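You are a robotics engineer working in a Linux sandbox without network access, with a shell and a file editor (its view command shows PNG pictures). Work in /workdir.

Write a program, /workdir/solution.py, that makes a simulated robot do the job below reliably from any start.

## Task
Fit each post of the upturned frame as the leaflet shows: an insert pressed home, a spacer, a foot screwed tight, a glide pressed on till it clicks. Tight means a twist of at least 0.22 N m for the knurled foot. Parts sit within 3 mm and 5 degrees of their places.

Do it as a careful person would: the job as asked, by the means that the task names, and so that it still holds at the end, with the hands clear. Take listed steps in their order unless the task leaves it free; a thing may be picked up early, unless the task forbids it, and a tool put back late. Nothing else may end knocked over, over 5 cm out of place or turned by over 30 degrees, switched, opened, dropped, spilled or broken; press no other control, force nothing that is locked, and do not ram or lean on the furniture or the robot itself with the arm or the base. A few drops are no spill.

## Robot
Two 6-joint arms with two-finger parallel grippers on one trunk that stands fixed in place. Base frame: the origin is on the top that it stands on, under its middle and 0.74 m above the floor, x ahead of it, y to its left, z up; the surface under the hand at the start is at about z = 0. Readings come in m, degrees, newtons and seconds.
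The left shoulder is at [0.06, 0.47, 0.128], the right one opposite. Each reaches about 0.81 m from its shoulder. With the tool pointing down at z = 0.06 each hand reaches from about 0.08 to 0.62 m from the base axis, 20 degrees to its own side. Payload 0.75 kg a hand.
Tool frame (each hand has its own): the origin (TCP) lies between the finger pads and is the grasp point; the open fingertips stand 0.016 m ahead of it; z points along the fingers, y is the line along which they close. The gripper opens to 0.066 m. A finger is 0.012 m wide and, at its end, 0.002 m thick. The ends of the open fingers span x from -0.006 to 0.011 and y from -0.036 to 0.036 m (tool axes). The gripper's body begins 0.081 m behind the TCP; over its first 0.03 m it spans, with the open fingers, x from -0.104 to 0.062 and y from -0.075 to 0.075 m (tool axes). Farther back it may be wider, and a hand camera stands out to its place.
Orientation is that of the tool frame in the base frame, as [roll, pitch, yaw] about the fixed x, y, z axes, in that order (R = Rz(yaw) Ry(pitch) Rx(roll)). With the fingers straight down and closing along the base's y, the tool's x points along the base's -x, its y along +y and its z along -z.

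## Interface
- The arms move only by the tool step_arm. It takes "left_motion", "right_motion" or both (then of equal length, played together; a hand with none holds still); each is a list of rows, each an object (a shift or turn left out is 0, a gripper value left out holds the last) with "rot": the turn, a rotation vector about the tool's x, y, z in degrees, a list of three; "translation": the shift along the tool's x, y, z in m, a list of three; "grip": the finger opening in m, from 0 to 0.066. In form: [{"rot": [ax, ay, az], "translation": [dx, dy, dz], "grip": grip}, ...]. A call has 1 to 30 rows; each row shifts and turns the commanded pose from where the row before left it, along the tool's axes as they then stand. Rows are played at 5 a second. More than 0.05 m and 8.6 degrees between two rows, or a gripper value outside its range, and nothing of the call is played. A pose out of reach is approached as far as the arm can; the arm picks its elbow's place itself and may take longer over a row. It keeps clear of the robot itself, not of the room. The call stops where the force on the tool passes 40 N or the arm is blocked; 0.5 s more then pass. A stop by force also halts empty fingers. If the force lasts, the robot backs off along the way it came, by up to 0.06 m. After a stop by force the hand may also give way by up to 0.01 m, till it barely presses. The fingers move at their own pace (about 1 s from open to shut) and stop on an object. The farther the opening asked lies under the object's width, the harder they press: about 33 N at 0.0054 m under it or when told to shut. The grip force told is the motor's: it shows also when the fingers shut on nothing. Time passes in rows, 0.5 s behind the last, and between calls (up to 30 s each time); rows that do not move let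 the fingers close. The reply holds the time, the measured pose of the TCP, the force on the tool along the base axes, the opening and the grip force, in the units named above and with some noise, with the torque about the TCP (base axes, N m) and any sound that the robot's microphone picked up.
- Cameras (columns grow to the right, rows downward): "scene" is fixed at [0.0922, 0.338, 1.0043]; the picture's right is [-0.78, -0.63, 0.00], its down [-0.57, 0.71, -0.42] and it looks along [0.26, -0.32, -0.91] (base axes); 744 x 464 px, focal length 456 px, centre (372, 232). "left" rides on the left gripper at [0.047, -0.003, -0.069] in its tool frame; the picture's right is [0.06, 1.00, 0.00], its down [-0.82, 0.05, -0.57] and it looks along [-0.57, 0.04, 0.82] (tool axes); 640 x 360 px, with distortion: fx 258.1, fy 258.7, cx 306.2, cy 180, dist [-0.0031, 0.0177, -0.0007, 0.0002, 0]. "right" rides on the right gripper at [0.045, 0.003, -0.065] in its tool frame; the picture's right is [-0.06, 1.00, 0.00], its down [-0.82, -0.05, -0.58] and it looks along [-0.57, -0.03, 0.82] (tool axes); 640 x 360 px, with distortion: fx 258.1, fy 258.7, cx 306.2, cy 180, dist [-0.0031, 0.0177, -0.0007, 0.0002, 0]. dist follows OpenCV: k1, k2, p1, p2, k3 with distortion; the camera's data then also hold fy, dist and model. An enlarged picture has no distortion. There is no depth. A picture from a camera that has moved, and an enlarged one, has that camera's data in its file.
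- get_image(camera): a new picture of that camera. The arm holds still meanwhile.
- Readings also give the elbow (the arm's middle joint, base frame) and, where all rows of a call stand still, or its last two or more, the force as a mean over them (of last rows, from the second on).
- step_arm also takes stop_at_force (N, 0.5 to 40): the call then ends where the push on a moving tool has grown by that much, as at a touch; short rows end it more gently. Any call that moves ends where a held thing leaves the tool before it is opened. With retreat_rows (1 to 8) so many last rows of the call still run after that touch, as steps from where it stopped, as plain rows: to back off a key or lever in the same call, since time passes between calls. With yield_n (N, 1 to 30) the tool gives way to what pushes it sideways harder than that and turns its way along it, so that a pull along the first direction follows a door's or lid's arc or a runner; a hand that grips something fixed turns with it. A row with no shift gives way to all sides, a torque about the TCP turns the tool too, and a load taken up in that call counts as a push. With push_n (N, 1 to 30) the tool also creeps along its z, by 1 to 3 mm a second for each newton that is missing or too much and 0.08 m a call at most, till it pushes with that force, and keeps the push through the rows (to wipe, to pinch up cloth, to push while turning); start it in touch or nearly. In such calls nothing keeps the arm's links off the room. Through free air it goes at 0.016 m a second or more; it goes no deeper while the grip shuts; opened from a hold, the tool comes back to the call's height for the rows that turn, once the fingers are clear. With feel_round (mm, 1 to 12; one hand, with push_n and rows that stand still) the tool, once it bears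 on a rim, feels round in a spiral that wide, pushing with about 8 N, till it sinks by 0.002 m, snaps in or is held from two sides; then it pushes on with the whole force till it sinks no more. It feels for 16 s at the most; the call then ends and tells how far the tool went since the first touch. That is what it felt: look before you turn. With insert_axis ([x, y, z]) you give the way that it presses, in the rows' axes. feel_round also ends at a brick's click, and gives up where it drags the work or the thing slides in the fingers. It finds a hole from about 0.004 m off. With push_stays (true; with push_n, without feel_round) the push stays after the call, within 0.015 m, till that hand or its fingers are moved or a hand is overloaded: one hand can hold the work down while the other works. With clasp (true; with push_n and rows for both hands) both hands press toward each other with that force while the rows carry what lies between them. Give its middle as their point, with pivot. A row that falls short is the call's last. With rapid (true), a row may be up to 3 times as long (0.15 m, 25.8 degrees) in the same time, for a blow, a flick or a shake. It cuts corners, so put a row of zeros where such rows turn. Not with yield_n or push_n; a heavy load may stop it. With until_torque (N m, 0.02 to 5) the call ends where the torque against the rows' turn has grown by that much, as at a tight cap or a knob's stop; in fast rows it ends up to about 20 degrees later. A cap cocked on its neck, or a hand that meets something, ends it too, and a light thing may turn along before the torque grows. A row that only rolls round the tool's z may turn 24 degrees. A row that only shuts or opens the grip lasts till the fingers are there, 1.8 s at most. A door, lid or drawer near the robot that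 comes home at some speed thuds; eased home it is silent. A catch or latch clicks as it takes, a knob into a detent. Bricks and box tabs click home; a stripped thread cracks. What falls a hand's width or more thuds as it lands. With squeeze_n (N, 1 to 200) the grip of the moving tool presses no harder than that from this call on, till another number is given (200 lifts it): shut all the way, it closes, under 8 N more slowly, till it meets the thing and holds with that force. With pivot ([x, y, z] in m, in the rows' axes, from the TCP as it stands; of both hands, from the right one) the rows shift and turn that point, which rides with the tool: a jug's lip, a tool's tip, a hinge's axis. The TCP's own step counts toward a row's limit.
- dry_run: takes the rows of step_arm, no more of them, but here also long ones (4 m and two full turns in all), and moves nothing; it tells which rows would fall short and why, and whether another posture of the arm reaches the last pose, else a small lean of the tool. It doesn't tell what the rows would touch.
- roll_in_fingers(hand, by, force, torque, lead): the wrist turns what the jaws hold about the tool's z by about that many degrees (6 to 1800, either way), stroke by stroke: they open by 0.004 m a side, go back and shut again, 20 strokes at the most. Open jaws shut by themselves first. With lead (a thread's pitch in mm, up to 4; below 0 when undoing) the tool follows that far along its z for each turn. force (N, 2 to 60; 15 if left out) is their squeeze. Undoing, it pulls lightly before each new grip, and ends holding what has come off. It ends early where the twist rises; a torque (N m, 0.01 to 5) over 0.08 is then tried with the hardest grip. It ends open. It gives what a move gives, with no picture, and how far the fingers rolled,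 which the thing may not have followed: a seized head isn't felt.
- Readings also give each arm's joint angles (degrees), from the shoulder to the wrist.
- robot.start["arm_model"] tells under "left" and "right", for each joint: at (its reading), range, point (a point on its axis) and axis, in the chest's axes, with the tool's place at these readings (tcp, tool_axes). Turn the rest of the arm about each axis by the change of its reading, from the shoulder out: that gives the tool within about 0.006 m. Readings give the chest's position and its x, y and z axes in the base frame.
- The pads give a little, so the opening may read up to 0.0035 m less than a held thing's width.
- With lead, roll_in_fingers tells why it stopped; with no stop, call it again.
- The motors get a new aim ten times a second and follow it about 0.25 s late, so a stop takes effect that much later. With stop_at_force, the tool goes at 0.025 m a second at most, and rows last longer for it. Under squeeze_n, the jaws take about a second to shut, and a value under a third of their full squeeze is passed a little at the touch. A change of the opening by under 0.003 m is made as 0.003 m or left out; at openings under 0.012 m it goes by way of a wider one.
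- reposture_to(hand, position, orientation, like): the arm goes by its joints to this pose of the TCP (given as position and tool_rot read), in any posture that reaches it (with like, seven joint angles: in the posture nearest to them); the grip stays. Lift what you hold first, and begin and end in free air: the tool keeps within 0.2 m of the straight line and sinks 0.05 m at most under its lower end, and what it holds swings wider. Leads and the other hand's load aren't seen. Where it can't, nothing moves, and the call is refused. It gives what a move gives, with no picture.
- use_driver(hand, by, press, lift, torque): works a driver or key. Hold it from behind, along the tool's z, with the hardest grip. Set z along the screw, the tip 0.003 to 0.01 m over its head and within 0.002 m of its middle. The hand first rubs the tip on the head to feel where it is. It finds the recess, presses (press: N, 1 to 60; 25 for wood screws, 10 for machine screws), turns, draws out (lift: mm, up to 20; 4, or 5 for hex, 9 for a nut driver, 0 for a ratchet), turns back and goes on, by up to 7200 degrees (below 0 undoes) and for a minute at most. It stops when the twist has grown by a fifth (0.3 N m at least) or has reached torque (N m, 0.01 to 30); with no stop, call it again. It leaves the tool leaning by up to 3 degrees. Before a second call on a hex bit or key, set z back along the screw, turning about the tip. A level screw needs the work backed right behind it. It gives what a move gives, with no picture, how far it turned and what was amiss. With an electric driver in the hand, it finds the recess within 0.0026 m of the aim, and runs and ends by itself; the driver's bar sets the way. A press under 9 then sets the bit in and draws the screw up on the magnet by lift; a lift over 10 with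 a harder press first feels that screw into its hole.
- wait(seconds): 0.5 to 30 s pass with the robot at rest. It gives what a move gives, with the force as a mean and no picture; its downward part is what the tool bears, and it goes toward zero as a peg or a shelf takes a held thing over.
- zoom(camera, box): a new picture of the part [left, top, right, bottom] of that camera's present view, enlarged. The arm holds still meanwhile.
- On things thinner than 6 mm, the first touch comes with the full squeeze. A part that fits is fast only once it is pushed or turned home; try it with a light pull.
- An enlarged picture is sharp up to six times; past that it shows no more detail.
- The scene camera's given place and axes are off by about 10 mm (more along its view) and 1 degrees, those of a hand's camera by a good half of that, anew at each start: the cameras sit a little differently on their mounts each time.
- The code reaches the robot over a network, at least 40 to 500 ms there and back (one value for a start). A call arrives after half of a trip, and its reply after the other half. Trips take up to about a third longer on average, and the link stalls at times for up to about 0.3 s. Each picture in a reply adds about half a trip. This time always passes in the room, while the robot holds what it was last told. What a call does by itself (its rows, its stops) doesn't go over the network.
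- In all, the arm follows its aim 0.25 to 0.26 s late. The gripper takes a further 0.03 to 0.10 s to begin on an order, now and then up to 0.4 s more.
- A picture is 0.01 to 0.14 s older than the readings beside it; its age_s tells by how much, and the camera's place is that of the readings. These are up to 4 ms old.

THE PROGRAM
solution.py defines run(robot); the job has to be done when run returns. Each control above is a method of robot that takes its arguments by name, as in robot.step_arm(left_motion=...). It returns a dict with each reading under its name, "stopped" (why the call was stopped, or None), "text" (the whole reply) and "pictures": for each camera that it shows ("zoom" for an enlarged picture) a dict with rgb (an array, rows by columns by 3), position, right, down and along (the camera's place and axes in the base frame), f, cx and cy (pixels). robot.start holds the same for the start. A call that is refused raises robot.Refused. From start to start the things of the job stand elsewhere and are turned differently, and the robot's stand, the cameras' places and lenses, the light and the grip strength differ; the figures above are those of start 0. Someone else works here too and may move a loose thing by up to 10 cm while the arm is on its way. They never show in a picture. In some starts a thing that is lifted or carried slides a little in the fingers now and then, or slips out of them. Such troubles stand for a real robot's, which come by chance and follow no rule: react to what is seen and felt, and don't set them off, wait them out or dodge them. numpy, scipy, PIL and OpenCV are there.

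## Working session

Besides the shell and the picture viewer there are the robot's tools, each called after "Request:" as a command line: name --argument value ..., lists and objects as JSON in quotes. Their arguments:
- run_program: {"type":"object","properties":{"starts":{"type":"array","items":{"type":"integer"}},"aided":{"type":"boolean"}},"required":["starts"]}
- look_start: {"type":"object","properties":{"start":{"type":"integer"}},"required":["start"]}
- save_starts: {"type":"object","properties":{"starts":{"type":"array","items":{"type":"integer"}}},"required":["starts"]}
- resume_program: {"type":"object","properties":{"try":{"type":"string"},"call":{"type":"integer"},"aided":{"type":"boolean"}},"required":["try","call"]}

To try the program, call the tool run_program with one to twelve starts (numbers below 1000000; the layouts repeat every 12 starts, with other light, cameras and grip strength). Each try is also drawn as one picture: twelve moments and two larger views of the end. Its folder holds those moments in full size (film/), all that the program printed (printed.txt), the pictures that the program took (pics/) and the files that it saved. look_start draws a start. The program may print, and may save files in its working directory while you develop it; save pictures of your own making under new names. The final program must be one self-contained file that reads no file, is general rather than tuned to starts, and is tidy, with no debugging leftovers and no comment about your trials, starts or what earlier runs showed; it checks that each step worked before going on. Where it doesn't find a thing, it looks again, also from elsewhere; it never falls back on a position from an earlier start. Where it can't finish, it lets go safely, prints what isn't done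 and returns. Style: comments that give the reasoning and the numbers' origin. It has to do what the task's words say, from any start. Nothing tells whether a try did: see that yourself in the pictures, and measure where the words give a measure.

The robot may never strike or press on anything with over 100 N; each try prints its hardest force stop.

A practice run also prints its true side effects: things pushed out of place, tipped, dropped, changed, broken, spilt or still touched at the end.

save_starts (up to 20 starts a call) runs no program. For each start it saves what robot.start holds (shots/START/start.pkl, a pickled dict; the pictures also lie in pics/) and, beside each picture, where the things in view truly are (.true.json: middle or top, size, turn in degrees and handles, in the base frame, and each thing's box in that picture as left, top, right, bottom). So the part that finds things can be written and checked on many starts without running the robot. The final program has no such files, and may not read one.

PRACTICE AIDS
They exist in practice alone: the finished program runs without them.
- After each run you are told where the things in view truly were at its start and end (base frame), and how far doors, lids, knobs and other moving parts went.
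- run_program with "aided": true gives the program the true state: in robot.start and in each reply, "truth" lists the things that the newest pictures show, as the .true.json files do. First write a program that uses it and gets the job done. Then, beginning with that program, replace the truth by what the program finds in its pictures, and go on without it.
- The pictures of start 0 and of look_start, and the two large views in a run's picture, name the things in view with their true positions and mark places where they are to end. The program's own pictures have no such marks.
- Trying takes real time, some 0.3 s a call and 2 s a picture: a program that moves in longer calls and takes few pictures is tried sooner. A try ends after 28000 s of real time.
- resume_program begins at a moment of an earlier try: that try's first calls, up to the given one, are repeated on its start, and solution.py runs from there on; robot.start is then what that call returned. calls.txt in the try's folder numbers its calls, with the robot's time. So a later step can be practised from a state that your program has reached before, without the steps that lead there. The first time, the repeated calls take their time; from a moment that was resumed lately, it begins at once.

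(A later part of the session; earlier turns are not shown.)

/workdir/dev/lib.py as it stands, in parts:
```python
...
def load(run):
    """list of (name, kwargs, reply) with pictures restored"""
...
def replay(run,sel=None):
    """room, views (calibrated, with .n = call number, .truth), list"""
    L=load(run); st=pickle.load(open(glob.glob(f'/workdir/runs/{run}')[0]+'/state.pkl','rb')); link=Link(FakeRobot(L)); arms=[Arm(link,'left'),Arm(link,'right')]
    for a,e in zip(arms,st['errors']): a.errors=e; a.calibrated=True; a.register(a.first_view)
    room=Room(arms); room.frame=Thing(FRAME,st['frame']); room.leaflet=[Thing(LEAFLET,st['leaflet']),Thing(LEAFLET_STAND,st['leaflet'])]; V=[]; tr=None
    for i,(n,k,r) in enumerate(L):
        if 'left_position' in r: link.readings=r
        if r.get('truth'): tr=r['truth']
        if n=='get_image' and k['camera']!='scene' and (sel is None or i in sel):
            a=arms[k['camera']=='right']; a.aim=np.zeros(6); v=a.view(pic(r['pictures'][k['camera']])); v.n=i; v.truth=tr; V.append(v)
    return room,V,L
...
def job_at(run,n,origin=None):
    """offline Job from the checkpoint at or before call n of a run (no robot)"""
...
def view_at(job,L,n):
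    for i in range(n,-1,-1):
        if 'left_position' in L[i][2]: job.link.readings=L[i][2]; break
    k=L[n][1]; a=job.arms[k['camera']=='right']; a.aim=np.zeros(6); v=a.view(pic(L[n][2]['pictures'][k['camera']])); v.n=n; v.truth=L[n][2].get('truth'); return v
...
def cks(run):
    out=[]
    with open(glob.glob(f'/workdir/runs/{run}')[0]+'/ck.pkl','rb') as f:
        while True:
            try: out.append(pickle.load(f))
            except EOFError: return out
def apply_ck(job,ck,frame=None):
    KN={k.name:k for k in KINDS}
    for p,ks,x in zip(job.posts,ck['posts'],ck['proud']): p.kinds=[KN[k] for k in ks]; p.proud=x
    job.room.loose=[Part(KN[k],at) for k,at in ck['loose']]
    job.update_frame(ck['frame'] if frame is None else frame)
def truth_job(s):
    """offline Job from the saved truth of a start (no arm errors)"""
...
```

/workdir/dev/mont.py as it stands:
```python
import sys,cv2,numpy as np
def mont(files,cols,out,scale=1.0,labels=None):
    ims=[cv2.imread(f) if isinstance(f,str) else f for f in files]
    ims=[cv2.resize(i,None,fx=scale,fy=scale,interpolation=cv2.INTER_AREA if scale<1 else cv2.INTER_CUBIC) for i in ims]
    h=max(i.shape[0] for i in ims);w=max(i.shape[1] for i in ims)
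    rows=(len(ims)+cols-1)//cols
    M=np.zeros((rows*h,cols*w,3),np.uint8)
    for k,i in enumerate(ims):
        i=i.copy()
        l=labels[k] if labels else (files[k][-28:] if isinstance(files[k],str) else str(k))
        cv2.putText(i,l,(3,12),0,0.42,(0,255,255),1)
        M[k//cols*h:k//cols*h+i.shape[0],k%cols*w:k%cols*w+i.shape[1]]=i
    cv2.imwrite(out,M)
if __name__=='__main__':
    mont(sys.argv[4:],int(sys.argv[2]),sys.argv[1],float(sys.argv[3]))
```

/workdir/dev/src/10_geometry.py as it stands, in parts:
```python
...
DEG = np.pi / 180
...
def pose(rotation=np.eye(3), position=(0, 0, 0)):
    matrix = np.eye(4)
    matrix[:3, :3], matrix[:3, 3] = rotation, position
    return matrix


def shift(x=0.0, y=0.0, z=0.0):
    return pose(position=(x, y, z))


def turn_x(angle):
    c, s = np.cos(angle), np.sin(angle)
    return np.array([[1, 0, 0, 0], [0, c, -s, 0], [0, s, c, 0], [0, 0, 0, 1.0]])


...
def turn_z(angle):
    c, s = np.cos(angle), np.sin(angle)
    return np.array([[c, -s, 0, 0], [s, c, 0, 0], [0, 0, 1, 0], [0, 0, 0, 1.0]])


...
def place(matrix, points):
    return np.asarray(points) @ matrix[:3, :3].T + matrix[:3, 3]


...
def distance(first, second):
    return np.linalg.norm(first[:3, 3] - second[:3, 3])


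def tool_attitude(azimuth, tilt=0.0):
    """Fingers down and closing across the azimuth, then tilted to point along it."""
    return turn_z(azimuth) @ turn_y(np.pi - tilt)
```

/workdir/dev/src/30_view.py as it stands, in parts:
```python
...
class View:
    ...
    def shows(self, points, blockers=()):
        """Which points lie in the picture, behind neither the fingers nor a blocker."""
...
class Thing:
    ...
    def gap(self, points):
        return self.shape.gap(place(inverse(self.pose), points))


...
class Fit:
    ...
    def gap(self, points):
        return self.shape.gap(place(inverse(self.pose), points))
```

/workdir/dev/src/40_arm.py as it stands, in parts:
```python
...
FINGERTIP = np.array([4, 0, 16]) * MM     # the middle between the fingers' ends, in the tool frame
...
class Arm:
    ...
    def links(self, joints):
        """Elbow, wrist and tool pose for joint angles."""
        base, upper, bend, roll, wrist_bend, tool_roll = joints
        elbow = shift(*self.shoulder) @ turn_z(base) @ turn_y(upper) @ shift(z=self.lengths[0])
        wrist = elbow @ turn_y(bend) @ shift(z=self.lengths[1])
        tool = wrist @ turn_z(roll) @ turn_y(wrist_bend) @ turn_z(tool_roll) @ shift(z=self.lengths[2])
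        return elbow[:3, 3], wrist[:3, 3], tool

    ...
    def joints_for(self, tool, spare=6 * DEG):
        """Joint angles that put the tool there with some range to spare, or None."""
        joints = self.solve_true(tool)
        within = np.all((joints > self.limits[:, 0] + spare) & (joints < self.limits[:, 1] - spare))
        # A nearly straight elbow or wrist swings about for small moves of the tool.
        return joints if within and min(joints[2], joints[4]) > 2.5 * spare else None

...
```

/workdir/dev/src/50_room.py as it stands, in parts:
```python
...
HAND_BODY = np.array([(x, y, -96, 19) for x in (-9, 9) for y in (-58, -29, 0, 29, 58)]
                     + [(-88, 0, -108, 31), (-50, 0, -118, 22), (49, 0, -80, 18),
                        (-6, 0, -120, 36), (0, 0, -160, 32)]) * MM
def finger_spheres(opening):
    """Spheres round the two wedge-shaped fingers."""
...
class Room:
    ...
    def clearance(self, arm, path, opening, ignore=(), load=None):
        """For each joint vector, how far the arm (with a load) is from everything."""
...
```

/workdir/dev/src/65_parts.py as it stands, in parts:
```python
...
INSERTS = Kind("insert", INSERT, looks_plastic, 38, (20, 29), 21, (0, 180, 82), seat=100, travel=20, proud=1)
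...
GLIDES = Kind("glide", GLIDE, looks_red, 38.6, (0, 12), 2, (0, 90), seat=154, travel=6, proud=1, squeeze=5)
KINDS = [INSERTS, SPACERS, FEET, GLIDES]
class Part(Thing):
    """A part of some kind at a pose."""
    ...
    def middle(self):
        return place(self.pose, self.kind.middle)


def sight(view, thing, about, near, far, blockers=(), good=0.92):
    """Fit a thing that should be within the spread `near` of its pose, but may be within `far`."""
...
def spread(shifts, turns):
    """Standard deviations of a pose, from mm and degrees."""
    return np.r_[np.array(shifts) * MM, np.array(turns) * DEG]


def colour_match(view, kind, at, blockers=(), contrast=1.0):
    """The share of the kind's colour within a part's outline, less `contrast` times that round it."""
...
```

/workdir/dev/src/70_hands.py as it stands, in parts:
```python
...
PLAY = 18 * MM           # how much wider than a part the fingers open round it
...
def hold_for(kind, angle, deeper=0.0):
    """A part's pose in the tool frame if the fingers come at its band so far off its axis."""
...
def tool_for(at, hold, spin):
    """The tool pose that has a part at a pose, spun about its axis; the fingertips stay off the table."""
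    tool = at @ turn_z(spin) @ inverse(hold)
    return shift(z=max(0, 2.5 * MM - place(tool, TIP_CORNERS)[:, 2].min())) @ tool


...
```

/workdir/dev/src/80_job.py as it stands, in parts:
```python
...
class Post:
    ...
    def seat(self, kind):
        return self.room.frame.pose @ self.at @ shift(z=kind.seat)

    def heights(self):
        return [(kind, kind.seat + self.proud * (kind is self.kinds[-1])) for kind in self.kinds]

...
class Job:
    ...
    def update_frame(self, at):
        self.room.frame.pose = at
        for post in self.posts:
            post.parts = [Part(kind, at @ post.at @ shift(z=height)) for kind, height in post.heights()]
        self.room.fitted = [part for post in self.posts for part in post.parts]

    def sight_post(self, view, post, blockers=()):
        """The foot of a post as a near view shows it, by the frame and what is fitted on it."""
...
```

```bash
cd /workdir/dev; cat > /tmp/r2.py <<'EOF'
exec(open('/workdir/dev/lib.py').read())
def explore(s,xy,upto):
    job=truth_job(s); room=job.room
    p=min(room.loose,key=lambda p:np.linalg.norm(p.middle[:2]*1e3-xy)); kind=p.kind
    for k in KINDS[:upto]:
        room.loose=[q for q in room.loose if q.kind is not k]
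        for post in job.posts: post.kinds.append(k)
    job.update_frame(room.frame.pose)
    print('layout',s,kind.name,'posts',upto,[(post.seat(kind)[:2,3]*1e3).round().tolist() for post in job.posts])
    for side_t in (0,8,-8,15,-15):
      res=[]
      for arm in room.arms:
        for ang in range(-50,51,5):
            hold=hold_for(kind,ang*DEG); O=[]
            for spin in range(0,360,5):
                tool=tool_for(p.pose,hold,spin*DEG); tool=tool@shift(*FINGERTIP)@turn_x(side_t*DEG)@shift(*-FINGERTIP)
                q=arm.joints_for(tool,4*DEG); q2=arm.joints_for(shift(z=kind.travel+.012)@tool,4*DEG)
                if q is not None and q2 is not None: O.append((spin,q,q2))
            if O:
                g=room.clearance(arm,[x for o in O for x in o[1:]],kind.width+PLAY,[p]).reshape(-1,2).min(1)
                res+=[(round(gg*1e3,1),arm.side[0],ang,o[0],(o[1]/DEG).round().astype(int).tolist()) for gg,o in zip(g,O)]
      print(' side',side_t,sorted(res,reverse=True)[:3])
explore(3,(136,358),1); explore(3,(136,358),0); explore(8,(481,12),3); explore(8,(481,12),0)
EOF
time python /tmp/r2.py | sed 's/np.float64//g'
```

```text
layout 3 spacer posts 1 [[93.0, 137.0], [335.0, 77.0], [371.0, 223.0], [129.0, 283.0]]
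 side 0 [((-0.9), 'l', 40, 305, [-29, 14, 133, -18, 71, 164]), ((-1.2), 'l', 45, 305, [-27, 18, 131, -19, 74, 166]), ((-1.4), 'l', 45, 310, [-25, 17, 132, -21, 73, 165])]
 side 8 [((1.6), 'l', -30, 110, [-31, 8, 136, -17, 65, -6]), ((-0.4), 'l', -30, 115, [-29, 7, 137, -18, 64, -8]), ((-1.9), 'l', 45, 320, [-25, 18, 131, -21, 74, 157])]
 side -8 [((-3.2), 'l', -35, 140, [-29, 12, 134, -18, 68, -29]), ((-3.8), 'l', -30, 140, [-32, 8, 136, -16, 65, -33]), ((-4.3), 'l', -35, 135, [-31, 12, 133, -16, 68, -27])]
 side 15 [((3.0), 'l', -30, 105, [-27, 8, 136, -20, 65, 3]), ((2.7), 'l', -30, 100, [-29, 9, 135, -18, 66, 5]), ((-0.9), 'l', -30, 110, [-24, 7, 138, -21, 64, 2])]
 side -15 [((-1.9), 'l', -30, 150, [-32, 10, 134, -16, 67, -41]), ((-2.4), 'l', 10, 230, [-43, -2, 140, -9, 59, -143]), ((-3.1), 'l', 10, 225, [-45, -2, 140, -7, 59, -140])]
layout 3 spacer posts 0 [[93.0, 137.0], [335.0, 77.0], [371.0, 223.0], [129.0, 283.0]]
 side 0 [((-0.9), 'l', 40, 305, [-29, 14, 133, -18, 71, 164]), ((-1.7), 'l', -30, 125, [-32, 7, 136, -16, 64, -20]), ((-2.2), 'l', -35, 130, [-27, 10, 135, -19, 67, -19])]
 side 8 [((1.6), 'l', -30, 110, [-31, 8, 136, -17, 65, -6]), ((-0.4), 'l', -30, 115, [-29, 7, 137, -18, 64, -8]), ((-2.9), 'l', 40, 320, [-28, 14, 133, -20, 71, 154])]
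 side -8 [((-3.2), 'l', -35, 140, [-29, 12, 134, -18, 68, -29]), ((-3.8), 'l', -30, 140, [-32, 8, 136, -16, 65, -33]), ((-4.3), 'l', -35, 135, [-31, 12, 133, -16, 68, -27])]
 side 15 [((1.5), 'l', -30, 105, [-27, 8, 136, -20, 65, 3]), ((-0.9), 'l', -30, 110, [-24, 7, 138, -21, 64, 2]), ((-1.1), 'l', -25, 105, [-27, 4, 139, -20, 62, 4])]
 side -15 [((-1.6), 'l', 10, 230, [-43, -2, 140, -9, 59, -143]), ((-1.9), 'l', -30, 150, [-32, 10, 134, -16, 67, -41]), ((-3.1), 'l', 10, 225, [-45, -2, 140, -7, 59, -140])]
layout 8 glide posts 3 [[419.0, -1.0], [415.0, 249.0], [265.0, 247.0], [269.0, -3.0]]
 side 0 [((5.1), 'l', -30, 40, [-38, 73, 22, -30, 80, -97]), ((4.8), 'l', 40, 220, [-35, 72, 27, -41, 77, 89]), ((4.4), 'l', -25, 40, [-39, 74, 18, -25, 83, -101])]
 side 8 [((7.9), 'l', -25, 20, [-39, 76, 15, -26, 84, -83]), ((5.9), 'l', -30, 25, [-37, 72, 24, -31, 78, -83]), ((5.7), 'l', 30, 235, [-38, 75, 18, -31, 82, 68])]
 side -8 [((5.8), 'l', -30, 55, [-37, 73, 22, -31, 80, -110]), ((2.8), 'l', -25, 60, [-39, 72, 22, -26, 80, -118]), ((1.5), 'l', 40, 210, [-35, 69, 33, -42, 73, 99])]
 side 15 [((7.1), 'l', -25, 10, [-38, 71, 25, -29, 78, -70]), ((6.3), 'l', -25, 5, [-38, 76, 15, -29, 84, -68]), ((4.5), 'l', 30, 250, [-37, 72, 24, -33, 78, 58])]
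 side -15 [((5.8), 'l', -25, 70, [-38, 75, 18, -29, 83, -126]), ((4.5), 'r', -30, 295, [39, 75, 20, 32, 76, 78]), ((4.5), 'r', -30, 290, [39, 70, 29, 32, 70, 81])]
layout 8 glide posts 0 [[419.0, -1.0], [415.0, 249.0], [265.0, 247.0], [269.0, -3.0]]
 side 0 [((5.7), 'l', 35, 220, [-37, 72, 24, -35, 78, 85]), ((5.2), 'l', 40, 220, [-35, 72, 27, -41, 77, 89]), ((5.2), 'l', 30, 220, [-38, 73, 21, -30, 80, 81])]
 side 8 [((7.9), 'l', -25, 20, [-39, 76, 15, -26, 84, -83]), ((5.9), 'l', -30, 25, [-37, 72, 24, -31, 78, -83]), ((5.7), 'l', 30, 235, [-38, 75, 18, -31, 82, 68])]
 side -8 [((6.6), 'l', 35, 205, [-36, 73, 24, -36, 79, 98]), ((5.8), 'l', -30, 55, [-37, 73, 22, -31, 80, -110]), ((4.4), 'l', 40, 205, [-35, 74, 24, -41, 80, 100])]
 side 15 [((8.7), 'l', 35, 245, [-36, 73, 24, -38, 78, 66]), ((8.7), 'l', -25, 5, [-38, 76, 15, -29, 84, -68]), ((7.1), 'l', -25, 10, [-38, 71, 25, -29, 78, -70])]
 side -15 [((7.9), 'l', 35, 190, [-36, 76, 18, -38, 84, 109]), ((6.4), 'l', 35, 195, [-36, 71, 28, -38, 77, 108]), ((5.8), 'l', -25, 70, [-38, 75, 18, -29, 83, -126])]
real	0m22.112s
user	0m22.233s
sys	0m0.044s
```

```bash
cd /workdir/dev; cat > /tmp/r3.py <<'EOF'
exec(open('/workdir/dev/lib.py').read())
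def detail(room,arm,q,opening,ignore):
    f=finger_spheres(opening); hand=np.vstack([f,HAND_BODY]); e,w,T=arm.links(q)
    c=np.vstack([place(T,hand[:,:3]),np.linspace(w,e,6)]); r=np.r_[hand[:,3],np.full(6,.035)]
    out=[]
    for nm,ths in dict(robot=room.robot,frame=[room.frame]+room.fitted,loose=[t for t in room.loose if t not in ignore]).items():
        g=np.min([t.gap(c) for t in ths],0)-r; out.append((nm,round(g.min()*1e3,1),int(g.argmin()-len(f))))
    g=(c[:,2]-r)[len(f):]; out.append(('table',round(g.min()*1e3),int(g.argmin())))
    return out
def setup(s,xy,upto):
    job=truth_job(s); room=job.room
    p=min(room.loose,key=lambda p:np.linalg.norm(p.middle[:2]*1e3-xy)); kind=p.kind
    for k in KINDS[:upto]:
        room.loose=[q for q in room.loose if q.kind is not k]
        for post in job.posts: post.kinds.append(k)
    job.update_frame(room.frame.pose); return job,room,p
for a,qs in [((3,(136,358),1),[[-29,14,133,-18,71,164],[-31,8,136,-17,65,-6],[-32,7,136,-16,64,-20]]),((8,(481,12),3),[[-38,73,22,-30,80,-97],[-35,72,27,-41,77,89]])]:
    job,room,p=setup(*a)
    for q in qs: print(detail(room,room.arms[0],np.array(q)*DEG,p.kind.width+PLAY,[p]))
    rng=np.random.default_rng(0); res=[]
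    for arm in room.arms:
        O=[]
        for az,tilt,roll,d in rng.uniform((-np.pi,0,-np.pi,-np.pi),(np.pi,60*DEG,np.pi,np.pi),(6000,4)):
            tip=np.r_[p.middle[:2]+(p.kind.width/2+.010)*np.array([np.cos(d),np.sin(d)]),.006]
            tool=shift(*tip)@tool_attitude(az,tilt)@turn_z(roll)@shift(*-FINGERTIP); q=arm.joints_for(tool)
            if q is not None: O.append((az,tilt,roll,d,q))
        if O:
            g=room.clearance(arm,[o[4] for o in O],0,[p]); res+=[(round(gg*1e3,1),arm.side[0],(np.array(o[:4])/DEG).round().tolist(),(o[4]/DEG).round().tolist()) for gg,o in zip(g,O)]
    for x in sorted(res,reverse=True)[:6]: print(x)
EOF
time python /tmp/r3.py | sed 's/np.float64//g'
```

```text
[('robot', (-2.7), -17), ('frame', (6.1), 9), ('loose', (95.7), 12), ('table', 32, 12)]
[('robot', (1.0), -14), ('frame', (5.8), 5), ('loose', (72.5), 10), ('table', 34, 10)]
[('robot', (-0.5), -8), ('frame', (5.8), 0), ('loose', (61.3), 10), ('table', 38, 10)]
((18.1), 'l', [172.0, 36.0, 125.0, 7.0], [-29.0, 15.0, 129.0, -13.0, 70.0, -68.0])
((14.3), 'l', [-169.0, 40.0, 50.0, 18.0], [-18.0, 15.0, 132.0, -19.0, 71.0, -146.0])
((13.6), 'l', [-170.0, 35.0, 132.0, -25.0], [-24.0, 13.0, 132.0, -20.0, 67.0, -69.0])
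((12.8), 'l', [-168.0, 21.0, 121.0, -11.0], [-29.0, 1.0, 138.0, -16.0, 58.0, -89.0])
((12.5), 'l', [172.0, 23.0, 128.0, 33.0], [-31.0, 3.0, 136.0, -10.0, 62.0, -68.0])
((12.0), 'l', [-153.0, 33.0, -67.0, -18.0], [-19.0, 7.0, 137.0, -26.0, 63.0, 85.0])
[('robot', (187.5), 20), ('frame', (8.3), 9), ('loose', (92.9), -37), ('table', 37, 10)]
[('robot', (189.1), 20), ('frame', (9.7), 18), ('loose', (98.8), -42), ('table', 35, 12)]
((21.9), 'l', [-104.0, 24.0, -120.0, 42.0], [-37.0, 70.0, 27.0, -23.0, 75.0, -49.0])
((21.7), 'r', [98.0, 33.0, 105.0, -101.0], [38.0, 60.0, 48.0, 33.0, 59.0, 31.0])
((19.7), 'r', [113.0, 33.0, 104.0, -117.0], [37.0, 67.0, 34.0, 34.0, 73.0, 19.0])
((17.9), 'r', [98.0, 30.0, -77.0, -82.0], [38.0, 61.0, 45.0, 30.0, 61.0, -148.0])
((17.0), 'r', [104.0, 35.0, 98.0, -33.0], [36.0, 74.0, 22.0, 34.0, 73.0, 23.0])
((16.7), 'r', [100.0, 29.0, 150.0, -20.0], [38.0, 75.0, 18.0, 27.0, 74.0, 83.0])
real	0m4.935s
user	0m4.965s
sys	0m0.152s
```

```bash
cd /workdir/dev; cat > /tmp/d6.py <<'EOF'
exec(open('/tmp/d3.py').read().split("def score")[0])
ok=y==0
rad=np.linalg.norm(B[...,:2],axis=-1)-r; z=B[...,2]+.128
for nm,sel in [('fingers',np.arange(nf)),('bar',nf+np.arange(10)),('d405',[nf+10]),('cam',[nf+12]),('motor',[nf+13,nf+14])]:
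    R,Z=rad[ok][:,sel].ravel(),z[ok][:,sel].ravel()
    print(nm,[(zz,np.sort(R[(Z>zz/1e3)&(Z<zz/1e3+.02)]*1e3)[:2].round().astype(int).tolist()) for zz in range(0,200,20)])
EOF
python /tmp/d6.py; grep -n "take\|TROUBLE" /workdir/runs/016_start3/out.txt | tail -12 | cut -c1-200
```

```text
fingers [(0, [112, 113]), (20, [114, 116]), (40, [110, 110]), (60, [105, 105]), (80, [96, 96]), (100, [84, 87]), (120, [54, 55]), (140, [46, 49]), (160, [36, 36]), (180, [29, 29])]
bar [(0, []), (20, []), (40, []), (60, [111, 116]), (80, [106, 107]), (100, [91, 96]), (120, [70, 78]), (140, [69, 71]), (160, [64, 69]), (180, [46, 47])]
d405 [(0, []), (20, []), (40, []), (60, []), (80, [110, 174]), (100, [109, 112]), (120, [72, 76]), (140, [76, 76]), (160, [36, 56]), (180, [12, 12])]
cam [(0, []), (20, [150, 157]), (40, [137, 144]), (60, [128, 129]), (80, [80, 85]), (100, [85, 89]), (120, [75, 79]), (140, [78, 81]), (160, [77, 79]), (180, [49, 72])]
motor [(0, []), (20, []), (40, []), (60, []), (80, []), (100, [136, 141]), (120, [109, 114]), (140, [105, 107]), (160, [76, 78]), (180, [59, 61])]
179:TROUBLE 432 no spacer was found
181:TROUBLE 440 the left arm was stopped on its way: stopped in row 6 (left hand): the force on the tool passed its limit at 50 N (the readings are from after the stop); the commanded pose is now the 
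183:TROUBLE 460 no hand can get at a spacer
185:TROUBLE 465 no hand can get at a spacer
187: take 475 spacer left [130. 357.   6.] 40 111 1.9 [-1.2  0.8 -1.5] 0.1
188:TROUBLE 477 the left hand met something 30 mm too early
190:TROUBLE 479 no hand can get at a spacer
192: take 502 spacer left [131. 357.   6.] 40 151 1.79 [-0.1  0.4  0.1] 0.1
193:TROUBLE 504 the left hand met something 274 mm too early
195:TROUBLE 510 the spacer is no longer where it was
196:TROUBLE 544 no spacer was found
198:TROUBLE 560 no hand can get at a spacer
```

```bash
cd /workdir/runs; for k in load top meet post height; do echo $k; cat 016_start*/out.txt | grep "^  $k " | awk -v k=$k '{print (k=="top")?$2:$3}' | sort -n | awk '{a[NR]=$1} END{for(i=1;i<=NR;i+=int(NR/20)+1) printf "%s ",a[i]; print NR}'; done; grep -h "^  top" 016_start0/out.txt | cut -c1-230 | head -24; grep -h "TROUBLE" 016_start[01246]/out.txt | cut -c1-130 | head -50
```

```text
load
0.05 0.62 0.64 0.67 0.7 0.71 0.73 0.73 0.75 0.77 0.78 0.8 0.83 0.85 0.86 0.95 0.98 1.0 107
top
0.66 0.71 0.74 0.76 0.78 0.79 0.81 0.83 0.84 0.85 0.88 0.89 0.91 0.92 0.95 0.96 0.97 0.98 1.0 127
meet
6 6 6 6 6 6 6 6 6 6 6 6 6 6 7 9 16
post
0.5 0.64 0.68 0.7 0.71 0.74 0.75 0.77 0.78 0.8 0.81 0.83 0.84 0.85 0.87 0.88 0.9 0.91 0.94 0.96 254
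height
0.22 0.6 0.65 0.71 0.74 0.76 0.79 0.8 0.81 0.83 0.85 0.88 0.9 0.92 0.94 0.97 0.97 0.99 125
  top 0.69 True [ 0.2 -0.1 -0.6  0.  -1.   0.3] [('frame', [0.344, 0.13, 0.06], 0, -89.0), ('insert', [0.421, 0.006, 0.116], 0, 91.0)]
  top 0.69 True [ 0.1 -0.1 -0.9  0.1 -0.9  0.1] [('frame', [0.344, 0.13, 0.06], 0, -89.0), ('insert', [0.421, 0.006, 0.115], 0, 91.0)]
  top 0.8 True [-0.   0.1  0.1  0.2  0.   0.1] [('frame', [0.344, 0.13, 0.06], 0, -89.0), ('insert', [0.267, 0.254, 0.115], 0, 91.0)]
  top 0.79 True [ 0.   0.1 -0.1  0.3 -0.   0.2] [('frame', [0.344, 0.13, 0.06], 0, -89.0), ('insert', [0.417, 0.256, 0.115], 0, 1.0)]
  top 0.79 True [ 0.   0.  -0.7  0.  -0.4  0. ] [('frame', [0.344, 0.13, 0.06], 0, -89.0), ('insert', [0.271, 0.004, 0.115], 0, 91.0)]
  top 0.91 True [ 0.6  0.1 -0.5 -0.  -1.4  0.3] [('frame', [0.344, 0.13, 0.06], 0, -89.0), ('insert', [0.271, 0.004, 0.115], 0, 91.0)]
  top 0.92 True [ 0.6  0.1 -0.6 -0.  -1.5  0.3] [('frame', [0.344, 0.13, 0.06], 0, -89.0), ('insert', [0.271, 0.004, 0.115], 0, 91.0)]
  top 0.71 True [-1.2 -0.6 -1.  -1.8  3.8 -0. ] [('frame', [0.344, 0.13, 0.06], 0, -89.0), ('spacer', [0.42, 0.007, 0.132], 0, -10.0), ('insert', [0.421, 0.006, 0.115], 0, 91.0)]
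  top 0.73 True [-0.3  0.1 -0.1  0.1  0.5  0. ] [('frame', [0.344, 0.13, 0.06], 0, -89.0), ('spacer', [0.417, 0.256, 0.134], 7, 132.0), ('insert', [0.417, 0.256, 0.115], 0, 1.0)]
  top 0.7 True [ 1.3  0.6  1.6  2.2 -4.3 -0. ] [('frame', [0.344, 0.13, 0.06], 0, -89.0), ('spacer', [0.271, 0.005, 0.134], 9, 105.0), ('insert', [0.271, 0.004, 0.115], 0, 91.0)]
  top 0.77 True [ 0.6 -1.1 -2.  -2.  -1.2  0. ] [('frame', [0.344, 0.13, 0.06], 0, -89.0), ('spacer', [0.268, 0.254, 0.132], 0, -28.0), ('insert', [0.267, 0.254, 0.115], 0, 91.0)]
  top 0.87 True [-0.  -0.1 -0.2 -0.1 -0.   0. ] [('frame', [0.344, 0.13, 0.06], 0, -89.0), ('spacer', [0.421, 0.006, 0.132], 0, -13.0), ('foot', [0.421, 0.006, 0.146], 0, 3.0), ('insert', [0.421, 0.006, 0.115], 0, 91.0)]
  top 0.72 True [ 0.3  0.1  0.1  0.4 -0.6 -0. ] [('frame', [0.344, 0.13, 0.06], 0, -89.0), ('spacer', [0.421, 0.006, 0.132], 0, -6.0), ('foot', [0.421, 0.006, 0.14], 0, 0.0), ('insert', [0.421, 0.006, 0.115], 0, 91.0)]
  top 0.9 True [ 0.1 -0.2 -0.4 -0.  -0.3 -0. ] [('frame', [0.344, 0.13, 0.06], 0, -89.0), ('spacer', [0.268, 0.254, 0.132], 0, -27.0), ('insert', [0.267, 0.254, 0.115], 0, 91.0), ('foot', [0.267, 0.254, 0.146], 0, 50.0)]
  top 0.88 True [-0.1  0.1 -0.1  0.2  0.1  0. ] [('frame', [0.343, 0.131, 0.06], 0, -89.0), ('spacer', [0.266, 0.255, 0.132], 0, -27.0), ('insert', [0.266, 0.255, 0.115], 0, 91.0), ('foot', [0.266, 0.255, 0.14], 0, 48.0)]
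  top 0.91 True [ 0.1  0.1 -0.4 -0.  -0.2 -0. ] [('frame', [0.343, 0.131, 0.06], 0, -89.0), ('spacer', [0.27, 0.004, 0.132], 0, 107.0), ('foot', [0.271, 0.005, 0.146], 0, -66.0), ('insert', [0.271, 0.005, 0.115], 0, 91.0)]
  top 0.93 True [ 0.2 -0.2 -0.4 -0.1 -0.3 -0. ] [('frame', [0.342, 0.132, 0.06], 0, -89.0), ('spacer', [0.269, 0.006, 0.132], 0, 107.0), ('foot', [0.268, 0.007, 0.14], 0, -77.0), ('insert', [0.268, 0.007, 0.115], 0, 91.0)]
  top 0.83 True [-0.  -0.  -0.3 -0.1  0.1  0. ] [('frame', [0.342, 0.132, 0.06], 0, -89.0), ('spacer', [0.416, 0.259, 0.132], 0, 127.0), ('foot', [0.416, 0.258, 0.146], 0, 124.0), ('insert', [0.416, 0.258, 0.115], 0, 0.0)]
  top 0.83 True [-0.  -0.1 -0.4 -0.2 -0.   0. ] [('frame', [0.341, 0.133, 0.06], 0, -89.0), ('spacer', [0.414, 0.26, 0.132], 0, 128.0), ('foot', [0.413, 0.26, 0.14], 0, 122.0), ('insert', [0.413, 0.26, 0.115], 0, 1.0)]
  top 0.92 True [-0.3 -0.1  0.2  0.5  0.5  0. ] [('frame', [0.341, 0.133, 0.06], 0, -89.0), ('spacer', [0.418, 0.009, 0.132], 0, -6.0), ('foot', [0.418, 0.01, 0.14], 0, 0.0), ('insert', [0.418, 0.01, 0.115], 0, 91.0), ('glide', [0
  top 0.89 True [ 0.3  0.   0.2 -0.  -0.2  0. ] [('frame', [0.341, 0.133, 0.06], 0, -89.0), ('spacer', [0.418, 0.009, 0.132], 0, -6.0), ('foot', [0.418, 0.01, 0.14], 0, 0.0), ('insert', [0.418, 0.01, 0.115], 0, 91.0), ('glide', [0
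  top 0.96 False [ 2.2 -6.1 -3.3 -0.9  3.1 -0.1] [('frame', [0.341, 0.133, 0.06], 0, -89.0), ('spacer', [0.264, 0.256, 0.132], 0, -27.0), ('insert', [0.263, 0.257, 0.115], 0, 91.0), ('foot', [0.263, 0.257, 0.14], 0, 48.0)]
  top 0.95 True [-0.3 -0.   0.6  0.1  0.2  0. ] [('frame', [0.341, 0.133, 0.06], 0, -89.0), ('spacer', [0.269, 0.006, 0.132], 0, 108.0), ('foot', [0.268, 0.007, 0.14], 0, -76.0), ('insert', [0.268, 0.007, 0.115], 0, 91.0)]
  top 0.98 True [ 0.1 -0.   0.2  0.1 -0.   0. ] [('frame', [0.341, 0.133, 0.06], 0, -89.0), ('spacer', [0.269, 0.006, 0.132], 0, 108.0), ('foot', [0.268, 0.007, 0.14], 0, -76.0), ('insert', [0.268, 0.007, 0.115], 0, 91.0)]
TROUBLE 190 the insert does not snap in
TROUBLE 242 the spacer has slipped out of the fingers
TROUBLE 821 the glide is not on its post
TROUBLE 157 the left arm was stopped on its way: stopped in row 8 (left hand): the held thing left the tool; the commanded pose is
TROUBLE 248 the spacer is not on its post
TROUBLE 57 the right arm was stopped on its way: stopped in row 17 (right hand): the held thing left the tool; the commanded pose 
TROUBLE 482 the foot is no longer where it was
TROUBLE 490 the left hand met something 12 mm too early
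TROUBLE 497 the left hand met something 13 mm too early
TROUBLE 614 the right arm was stopped on its way: stopped in row 12 (right hand): the held thing left the tool; the commanded pose
TROUBLE 638 the right camera does not make out the foot in the other hand
TROUBLE 645 the right camera does not make out the foot in the other hand
TROUBLE 652 the right camera does not make out the foot in the other hand
TROUBLE 659 the right camera does not make out the foot in the other hand
TROUBLE 666 the right camera does not make out the foot in the other hand
TROUBLE 673 the right camera does not make out the foot in the other hand
TROUBLE 680 the right camera does not make out the foot in the other hand
TROUBLE 687 the right camera does not make out the foot in the other hand
TROUBLE 694 the right camera does not make out the foot in the other hand
TROUBLE 701 the right camera does not make out the foot in the other hand
TROUBLE 708 the right camera does not make out the foot in the other hand
TROUBLE 715 the right camera does not make out the foot in the other hand
TROUBLE 722 the right camera does not make out the foot in the other hand
TROUBLE 729 the right camera does not make out the foot in the other hand
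TROUBLE 365 the foot has slipped out of the fingers
```

```bash
cd /workdir/runs; sed -n 1,75p 016_start1/out.txt | cut -c1-170
```

```text
51 survey 22 iiiissssffffggg
CK 51
 choose [[18, 10, 10, 23], [20, 11, 11, 26], [20, 11, 11, 25], [18, 10, 10, 23]] [9, 10, 10, 9]
 take 54 insert left [437. 139.  25.] 0 1 1.76 [-1.2 -0.6  0.4] 0.1
   cdt 2 [0.7 0.4 0.1]
  gripped 0.0374 32.9
  load 62 0.76 131 True [-0.   0.5  1.6  0.   1.5  0.6]
  post 62 0.85 223 [-0.3  1.1 -1.  -0.  -0.3  0. ]
   cdt 3 [0.5 0.1 0. ]
  over 66 [ 0.5  0.1 22.5]
  in [ 0.   0.7 14.7] [0.0, 0.1, 1.4]
  down [0.4 0.2 1.8] [0.5, 0.5, 7.4]
   press 12 [2.0, -0.6, 16.6] [0.4 0.2 0.8]
   press 15 [2.4, -0.1, 18.0] [0.4 0.2 0.7]
    ! 71 snap None
   press 24 [1.9, -1.7, 28.9] [ 1.1  0.2 -0.3]
  post 77 0.88 332 [ 0.2  0.  -1.2 -0.1 -0.3 -0. ]
  top 0.82 True [-0.1  0.1  0.   0.2  0.   0.2] [('frame', [0.231, 0.169, 0.06], 0, 52.0), ('insert', [0.095, 0.116, 0.115], 0, 52.0)]
  height -0.1 0.83
CK 77
 choose [[18, 10, 23], [20, 11, 25], [18, 10, 23]] [9, 10, 9]
 take 80 insert left [335. 409.  24.] 0 1 1.75 [ 0.7 -1.2  0.4] 0.1
   cdt 2 [-0.4 -0.2 -0.2]
  gripped 0.0374 31.9
  load 88 0.85 127 True [-1.2  0.5 -0.1  0.  -1.   0.2]
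  post 88 0.71 159 [-0.6  0.5 -0.5 -0.1 -0.1 -0.1]
   cdt 2 [-0.   0.1  0.7]
  over 91 [-0.   0.1 23.2]
  in [-0.4  0.  17.9] [1.2, -0.1, 7.5]
  in5 [-0.3  0.2 18. ] [-0.1, 0.7, 9.7]
    ! 94 None stopped in row 5 (left hand): it sank and bears again, or is held from two sides; the commanded pose is now the measured one
  felt [ 3.3 -2.3 10.5] [1.2, -0.4, 2.3]
  down [ 3.4 -2.2 10.3] [-1.0, 1.2, 12.3]
   press 12 [-1.0, 1.7, 22.8] [ 0.1  0.1 11.1]
   press 9 [-0.7, 2.5, 19.5] [ 0.1  0.1 11.1]
   press 17 [-1.5, 2.7, 21.4] [ 0.1  0.1 11. ]
   press 28 [-0.9, 3.0, 38.2] [ 0.1  0.1 10.7]
   press 26 [-1.6, 5.4, 33.3] [ 0.1  0.1 10.7]
  post 106 0.57 171 [ 0.8 -0.1 -0.1 -0.   0.1 -0. ]
  top 0.67 True [-1.2 -1.4  8.   3.3  0.1  0.8] [('frame', [0.231, 0.169, 0.06], 0, 52.0), ('insert', [0.214, 0.024, 0.127], 6, 142.0)]
  height 15.1 0.42
CK 106
  post 111 0.74 322 [-0.7 -2.   0.2  0.1  0.   0.3]
   cdt 2 [ 0.3  0.2 -0.7]
   press 12 [-1.1, 1.4, 17.9] [0.8 0.1 2.5]
   press 14 [-0.2, 1.5, 20.5] [0.8 0.1 2.4]
    ! 118 snap None
   press 21 [-2.1, -0.3, 23.2] [0.7 0.1 1.6]
  post 123 0.79 413 [ 0.1 -0.1  0.8 -0.1  0.1 -0. ]
  top 0.87 True [-0.5 -0.   0.3 -0.1  0.8 -0.1] [('frame', [0.231, 0.169, 0.06], 0, 52.0), ('insert', [0.213, 0.024, 0.115], 0, 142.0)]
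  height 0.2 0.88
CK 123
 choose [[18, 23], [18, 23]] [9, 9]
 take 127 insert left [381. 498.  25.] 20 10 1.74 [ 0.6 -1.   0.9] 0.3
   cdt 2 [0.4 0.9 0.6]
  gripped 0.0372 33.1
  load 135 0.71 118 True [-0.1  0.5  0.7 -0.2  0.9 -0.3]
  post 135 0.97 166 [ 0.8 -0.5  0.3 -0.2 -0.2 -0.2]
   cdt 2 [ 0.4  0.5 -0.1]
  over 138 [ 0.4  0.5 22.4]
  in [ 0.5  0.2 14.4] [0.2, -1.0, 1.3]
  down [0.7 0.1 0.8] [2.3, -0.5, 8.1]
    ! 141 snap None
   press 12 [0.4, 1.5, 23.5] [ 1.  -0.2  0.5]
  post 147 0.87 326 [-0.1 -0.2  0.3 -0.1 -0.2  0. ]
  top 0.74 True [-0.  -0.  -0.  -0.1 -0.   0. ] [('frame', [0.231, 0.169, 0.06], 0, 52.0), ('insert', [0.248, 0.314, 0.115], 0, -128.0)]
  height -0.1 0.74
CK 147
 choose [[18]] [9]
 take 150 insert left [239. 422.  25.] 20 5 1.75 [ 1.4 -0.6  0.7] 0.4
   cdt 2 [0.5 0.9 0.2]
  gripped 0.0372 32.3
    ! 157 thud stopped in row 8 (left hand): the held thing left the tool; the commanded pose is now the measured one
TROUBLE 157 the left arm was stopped on its way: stopped in row 8 (left hand): the held thing left the tool; the commanded pose is now the measured one
 choose [[59]] [11]
```

```bash
cd /workdir/runs; grep -n "" 016_start0/out.txt | awk -F: '$1>0' | sed -n '/TROUBLE 821/,+3p' | cut -c1-150; n=$(grep -n "TROUBLE 821" 016_start0/out.txt | cut -d: -f1); sed -n "$((n-16)),$((n+60))p" 016_start0/out.txt | cut -c1-130 | grep -v "press\|cdt"; n=$(grep -n "TROUBLE 248" 016_start1/out.txt | cut -d: -f1); sed -n "$((n-14)),$((n+6))p" 016_start1/out.txt | cut -c1-170
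```

```text
473:TROUBLE 821 the glide is not on its post
474: choose [[51, 11], [3, 3], [51, 8]] [3, 1, 1]
475: take 826 glide right [ 532. -256.    6.] 0 1 1.93 [ 1.  -0.6  0.5] 0.3
476:   cdt 2 [-0.9 -0.   1.2]
  stood [ 0.  -0.2  0. ] 0.3
CK 798
 choose [[51, 10, 4], [3, 3, 2], [51, 8, 2]] [3, 1, 1]
 take 803 glide left [160.  70.   6.] 0 1 1.95 [-0.2  1.   0.9] 0.1
  gripped 0.0368 4.9
  load 811 0.99 122 True [-1.1  1.5 -0.4 -0.1 -0.5  0. ]
  post 811 0.54 229 [ 0.5 -0.9  0.8 -0.3 -0.1 -0.2]
  over 814 [-0.5 -0.3  9.1]
  in [-0.9 -1.   2.5] [0.3, 0.9, 6.2]
  down [-0.9 -1.1  2.4] [-1.0, 0.4, 6.4]
    ! 818 thud None
  post 821 0.53 234 [-0.2  0.   1.3 -0.5 -0.1 -0. ]
  top 0.96 False [ 2.2 -6.1 -3.3 -0.9  3.1 -0.1] [('frame', [0.341, 0.133, 0.06], 0, -89.0), ('spacer', [0.264, 0.256, 0.132], 0, 
TROUBLE 821 the glide is not on its post
 choose [[51, 11], [3, 3], [51, 8]] [3, 1, 1]
 take 826 glide right [ 532. -256.    6.] 0 1 1.93 [ 1.  -0.6  0.5] 0.3
  gripped 0.0368 5.5
  load 834 0.96 102 True [-0.4 -0.8 -2.4  0.1 -1.   0.1]
  post 834 0.91 488 [ 0.9 -0.6 -0.4 -0.1 -0.1 -0.5]
  over 838 [ 0.   0.1 10.9]
  in [0.  0.2 1.9] [0.9, 5.9, 2.5]
  down [0.  0.2 1.9] [1.5, 5.4, 1.9]
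  post 845 0.92 639 [-0.1 -0.2 -0.3  0.  -0.1  0. ]
  top 0.95 True [-0.3 -0.   0.6  0.1  0.2  0. ] [('frame', [0.341, 0.133, 0.06], 0, -89.0), ('spacer', [0.269, 0.006, 0.132], 0, 1
  height 1.5 0.95
CK 845
  post 849 0.81 316 [ 1.5  0.3  0.1  0.2  0.1 -0.4]
    ! 855 snap None
  post 860 0.76 298 [ 0.1  0.2 -0.1  0.1  0.1 -0. ]
  top 0.98 True [ 0.1 -0.   0.2  0.1 -0.   0. ] [('frame', [0.341, 0.133, 0.06], 0, -89.0), ('spacer', [0.269, 0.006, 0.132], 0, 1
  height 0.2 0.99
CK 860
 choose [[11], [8]] [3, 1]
 take 863 glide left [ 106. -136.    6.] 10 6 1.94 [-0.   0.8  0.8] 0.2
  gripped 0.0368 5.3
  load 874 0.97 90 True [-0.5  1.4  0.2  0.4  0.4  0.3]
  post 874 0.94 206 [ 0.1  0.9 -0.7  0.2 -0.  -0. ]
  over 879 [ 0.5 -0.4  8.3]
  in [ 1.1 -0.5  1.5] [1.3, 1.1, 1.3]
  down [ 1.1 -0.5  1. ] [0.7, 0.4, 3.8]
  post 886 0.87 212 [ 0.2 -0.2 -0.   0.  -0.1 -0. ]
  top 0.97 True [ 0.   0.1  0.2  0.1 -0.2 -0. ] [('frame', [0.341, 0.133, 0.06], 0, -89.0), ('spacer', [0.414, 0.26, 0.132], 0, 12
  height 1.1 0.97
CK 886
  post 889 0.75 247 [-0.1  0.4  0.2 -0.1 -0.1 -0.2]
    ! 896 snap None
  post 901 0.75 234 [-0.1 -0.4  0.1 -0.1 -0.1 -0.1]
  top 1.0 True [-0.1  0.1  0.1 -0.1  0.   0. ] [('frame', [0.341, 0.133, 0.06], 0, -89.0), ('spacer', [0.414, 0.26, 0.132], 0, 128
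  height 0.0 1.0
CK 901
 choose [[17]] [3]
 take 906 glide left [ 46. 345.   6.] 20 8 1.88 [1.5 0.5 2.2] 0.2
  gripped 0.0368 5.0
  load 915 0.96 123 True [-1.3  1.6 -1.8 -0.1  0.2 -0.1]
  post 915 0.93 122 [-3.1 -0.9  0.7  0.5 -0.3  0.2]
  over 919 [ 0.8 -0.3  7.6]
  in [ 2.1 -1.6  3.3] [-0.5, 1.3, 6.2]
  down [ 1.9 -2.   2.6] [-0.4, 0.9, 4.8]
  post 926 0.86 131 [ 0.1  0.3  1.6  0.3 -0.2 -0. ]
  top 0.79 True [-0.1 -0.1  1.1  0.   0.  -0. ] [('frame', [0.341, 0.133, 0.06], 0, -89.0), ('spacer', [0.264, 0.256, 0.132], 0, -
  height 2.4 0.8
 take 227 spacer left [590. 390.   7.] 0 5 1.52 [-0.3 -0.2 -1.4] 0.0
   cdt 2 [-0.3 -0.2 -0.2]
  gripped 0.0244 33.1
  load 236 0.89 74 True [ 0.8  0.5 -2.2 -0.2  3.   0. ]
  post 236 0.83 349 [ 0.2 -0.   0.5  0.1 -0.2 -0. ]
   cdt 2 [-0.4 -0.4 -0.4]
  over 239 [-0.4 -0.4  5.1]
  in [-0.7 -0.2  2.1] [-1.0, 1.3, 13.8]
  in5 [-0.7 -0.4  2. ] [-0.9, 1.6, 15.6]
  felt [-1.8 -1.3  1.1] [7.2, 3.6, 6.5]
  down [-1.8 -1.2  1.1] [7.4, 4.3, 11.1]
    ! 246 thud None
  post 248 0.78 412 [ 0.5  1.8  0.5  0.1 -0.3  0.2]
  top 0.7 False [ 1.3  0.   1.1 -0.1  0.2  0. ] [('frame', [0.23, 0.17, 0.06], 0, 52.0), ('insert', [0.366, 0.223, 0.115], 0, 53.0)]
TROUBLE 248 the spacer is not on its post
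 choose [[8, 9, 9], [9, 9, 9], [9, 9, 9], [10, 11, 11]] [7, 8, 8, 10]
 take 254 spacer left [427. 295.   6.] 0 1 1.71 [ 1.  -1.2 -0.4] 0.1
   cdt 2 [ 0.3 -0.3  0.9]
  gripped 0.0244 33.3
  load 262 0.77 73 True [-1.2  0.5 -0.4 -0.3  1.2  0. ]
  post 262 0.83 230 [ 0.4  1.  -1.  -0.  -0.3  0.2]
```

```bash
cd /workdir/dev; cat > /tmp/c1.py <<'EOF'
exec(open('/workdir/dev/lib.py').read())
import re,sys
def P(*a): pass
for run in sys.argv[1:]:
    L=load(run); C=cks(run); job=job_at(run,60)
    def test(v,post,kind,h,tag):
        try: base=job.sight_post(v,post)
        except Trouble: print(tag,'nopost'); return
        part=Part(kind,base@shift(z=h))
        fit=sight(v,part,part.pose@shift(*kind.middle),spread((1,1,1),(1,1,1)),spread((3,3,4),(3,3,3)))
        print(tag,kind.name,v.n,'q',round(fit.quality,2),fit.count,'c',round(colour_match(v,kind,fit.pose,contrast=0),2),((place(fit.pose,kind.middle)-part.middle)*1e3).round(1))
    for a,b in zip(C,C[1:]):
        ch=[i for i in range(4) if a['posts'][i]!=b['posts'][i] or a['proud'][i]!=b['proud'][i]]
        if len(ch)!=1 or L[b['n']][0]!='get_image': continue
        apply_ck(job,b); post=job.posts[ch[0]]; v=view_at(job,L,b['n']); kind,h=post.heights()[-1]
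        test(v,post,kind,h,'POS')
        if kind is not GLIDES and not post.proud:
            nk=KINDS[KINDS.index(kind)+1]; post.kinds.append(nk); post.proud=nk.proud; test(v,post,nk,nk.seat+nk.proud,'NEG'); post.kinds.pop(); post.proud=0
        if kind is INSERTS:
            for other in job.posts:
                if not other.kinds and v.shows(other.seat(INSERTS)[None,:3,3]).all() and distance(v.pose,other.seat(INSERTS))<.3:
                    other.kinds.append(INSERTS); test(v,other,INSERTS,.1,'NEG'); other.kinds.pop()
EOF
(python /tmp/c1.py 016_start0 016_start1 016_start2 > /tmp/c1a.txt 2>&1 &  python /tmp/c1.py 016_start4 016_start6 016_start3 > /tmp/c1b.txt 2>&1; wait); cat /tmp/c1a.txt /tmp/c1b.txt > /tmp/c1.txt; grep -v "^POS\|^NEG" /tmp/c1.txt | tail -5; grep -c nopost /tmp/c1.txt; for k in insert spacer foot glide; do for t in POS NEG; do echo $k $t; grep "^$t $k" /tmp/c1.txt | awk '{printf "%s/%s ", $5,$8} END{print ""}'; done; done; grep "NEG insert\|NEG foot" /tmp/c1.txt | cut -c1-80 | head -30
```

```text
14
insert POS
0.72/0.75 0.72/0.74 0.82/0.78 0.8/0.78 0.83/0.78 0.94/0.7 0.84/0.77 0.72/0.77 0.9/0.77 0.78/0.76 0.81/0.78 0.74/0.74 0.81/0.78 0.79/0.8 0.69/0.71 0.83/0.77 0.74/0.76 0.79/0.77 0.85/0.77 0.82/0.77 0.83/0.77 0.88/0.79 0.76/0.79 0.8/0.78 0.88/0.78 0.87/0.77 0.84/0.76 0.87/0.76 0.84/0.77 0.82/0.78 
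insert NEG
0.49/0.62 0.52/0.69 0.56/0.82 0.53/0.76 0.45/0.72 0.47/0.87 0.51/0.9 0.6/0.61 0.53/0.46 0.6/0.86 0.5/0.91 0.41/0.58 0.39/0.59 0.46/0.66 0.46/0.66 
spacer POS
0.71/0.86 0.77/0.88 0.71/0.85 0.87/0.85 0.8/0.91 0.75/0.86 0.73/0.94 0.83/0.84 0.68/0.81 0.79/0.88 0.77/0.87 0.89/0.87 0.66/0.85 0.72/0.91 0.76/0.87 0.84/0.89 0.8/0.9 0.93/0.83 0.95/0.86 0.84/0.88 0.86/0.94 0.91/0.92 0.85/0.92 
spacer NEG
0.62/0.29 0.61/0.32 0.66/0.32 0.52/0.26 0.67/0.33 0.49/0.28 0.66/0.24 0.67/0.33 0.58/0.29 0.55/0.31 0.55/0.31 0.59/0.25 0.64/0.3 0.56/0.3 0.69/0.3 0.63/0.31 0.62/0.31 0.65/0.31 0.59/0.32 0.55/0.32 0.54/0.32 0.56/0.32 0.59/0.32 0.55/0.33 
foot POS
0.9/0.82 0.73/0.84 0.87/0.96 0.87/0.98 0.93/0.92 0.93/0.92 0.85/0.98 0.79/0.98 0.93/0.92 0.79/0.98 0.9/0.85 0.92/0.98 0.88/0.95 0.7/0.98 0.81/0.85 0.93/0.99 0.78/0.79 0.84/0.78 0.82/0.97 0.95/0.93 0.79/1.0 0.78/0.99 0.77/0.99 0.77/0.97 0.81/0.98 0.83/0.96 1.0/1.0 0.78/0.98 0.91/0.99 0.88/0.97 0.94/1.0 0.85/1.0 0.67/1.0 0.69/1.0 0.94/1.0 1.0/1.0 0.99/1.0 0.82/1.0 
foot NEG
0.2/0.0 0.31/0.01 0.26/0.01 0.22/0.0 0.32/0.0 0.2/0.0 0.28/0.0 0.21/0.04 0.19/0.03 0.15/0.0 
glide POS
0.9/0.99 0.88/1.0 0.96/1.0 0.98/1.0 0.98/1.0 0.99/1.0 0.79/1.0 0.97/1.0 0.98/0.99 0.96/1.0 0.97/1.0 0.96/1.0 0.95/1.0 0.96/1.0 0.94/0.99 0.96/1.0 0.99/0.99 0.96/0.99 0.96/0.99 0.97/0.99 0.98/0.99 0.98/0.99 0.96/0.99 0.95/0.99 0.98/1.0 0.86/1.0 0.98/1.0 0.95/1.0 0.89/1.0 0.88/1.0 0.94/1.0 0.95/1.0 
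glide NEG
0.85/0.0 1.0/0.0 0.81/0.0 0.9/0.0 0.9/0.0 0.94/0.0 0.94/0.0 0.94/0.0 0.92/0.0 0.79/0.0 0.87/0.0 0.89/0.0 0.98/0.0 0.85/0.0 0.96/0.0 0.87/0.0 0.97/0.0 0.93/0.0 
NEG insert 77 q 0.49 67 c 0.62 [  2.7   2.3 -10.2]
NEG insert 94 q 0.52 71 c 0.69 [  2.8   2.3 -10.1]
NEG insert 118 q 0.56 81 c 0.82 [-3.4  0.5 -7.5]
NEG foot 309 q 0.2 211 c 0.0 [ 0.6 -0.5 -0.2]
NEG insert 77 q 0.53 77 c 0.76 [-2.1  1.3 -7.3]
NEG insert 147 q 0.45 96 c 0.72 [-5.5  3.1 -1.3]
NEG foot 271 q 0.31 163 c 0.01 [ -0.4   1.7 -14.2]
NEG foot 311 q 0.26 175 c 0.01 [-3.6  4.2 -8.4]
NEG foot 335 q 0.22 181 c 0.0 [-2.1  1.7 -6.2]
NEG insert 84 q 0.47 99 c 0.87 [-3.2  3.  -9. ]
NEG insert 109 q 0.51 77 c 0.9 [-4.   0.4 -7.3]
NEG foot 231 q 0.32 202 c 0.0 [-3.7  7.3 -1.8]
NEG foot 252 q 0.2 178 c 0.0 [-0.5  0.8 -0.1]
NEG insert 71 q 0.6 99 c 0.61 [-4.2 -0.3 -8.6]
NEG insert 97 q 0.53 86 c 0.46 [ 2.8  0.3 -7.1]
NEG foot 195 q 0.28 199 c 0.0 [-2.9  7.9 -9.4]
NEG insert 78 q 0.6 82 c 0.86 [-4.3  0.3 -7.1]
NEG insert 103 q 0.5 107 c 0.91 [-0.2 -0.  -8.6]
NEG foot 218 q 0.21 154 c 0.04 [ 0.6  0.7 -1. ]
NEG foot 241 q 0.19 150 c 0.03 [ 0.6 -0.3 -0.3]
NEG insert 84 q 0.41 97 c 0.58 [ -3.1  -1.1 -10.2]
NEG insert 97 q 0.39 101 c 0.59 [ -3.2  -1.2 -10.4]
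NEG insert 127 q 0.46 104 c 0.66 [ 0.  -1.7 -9.6]
NEG insert 164 q 0.46 102 c 0.66 [-0.5 -2.1 -8.7]
NEG foot 280 q 0.15 217 c 0.0 [ 0.3 -1.  -0.4]
```

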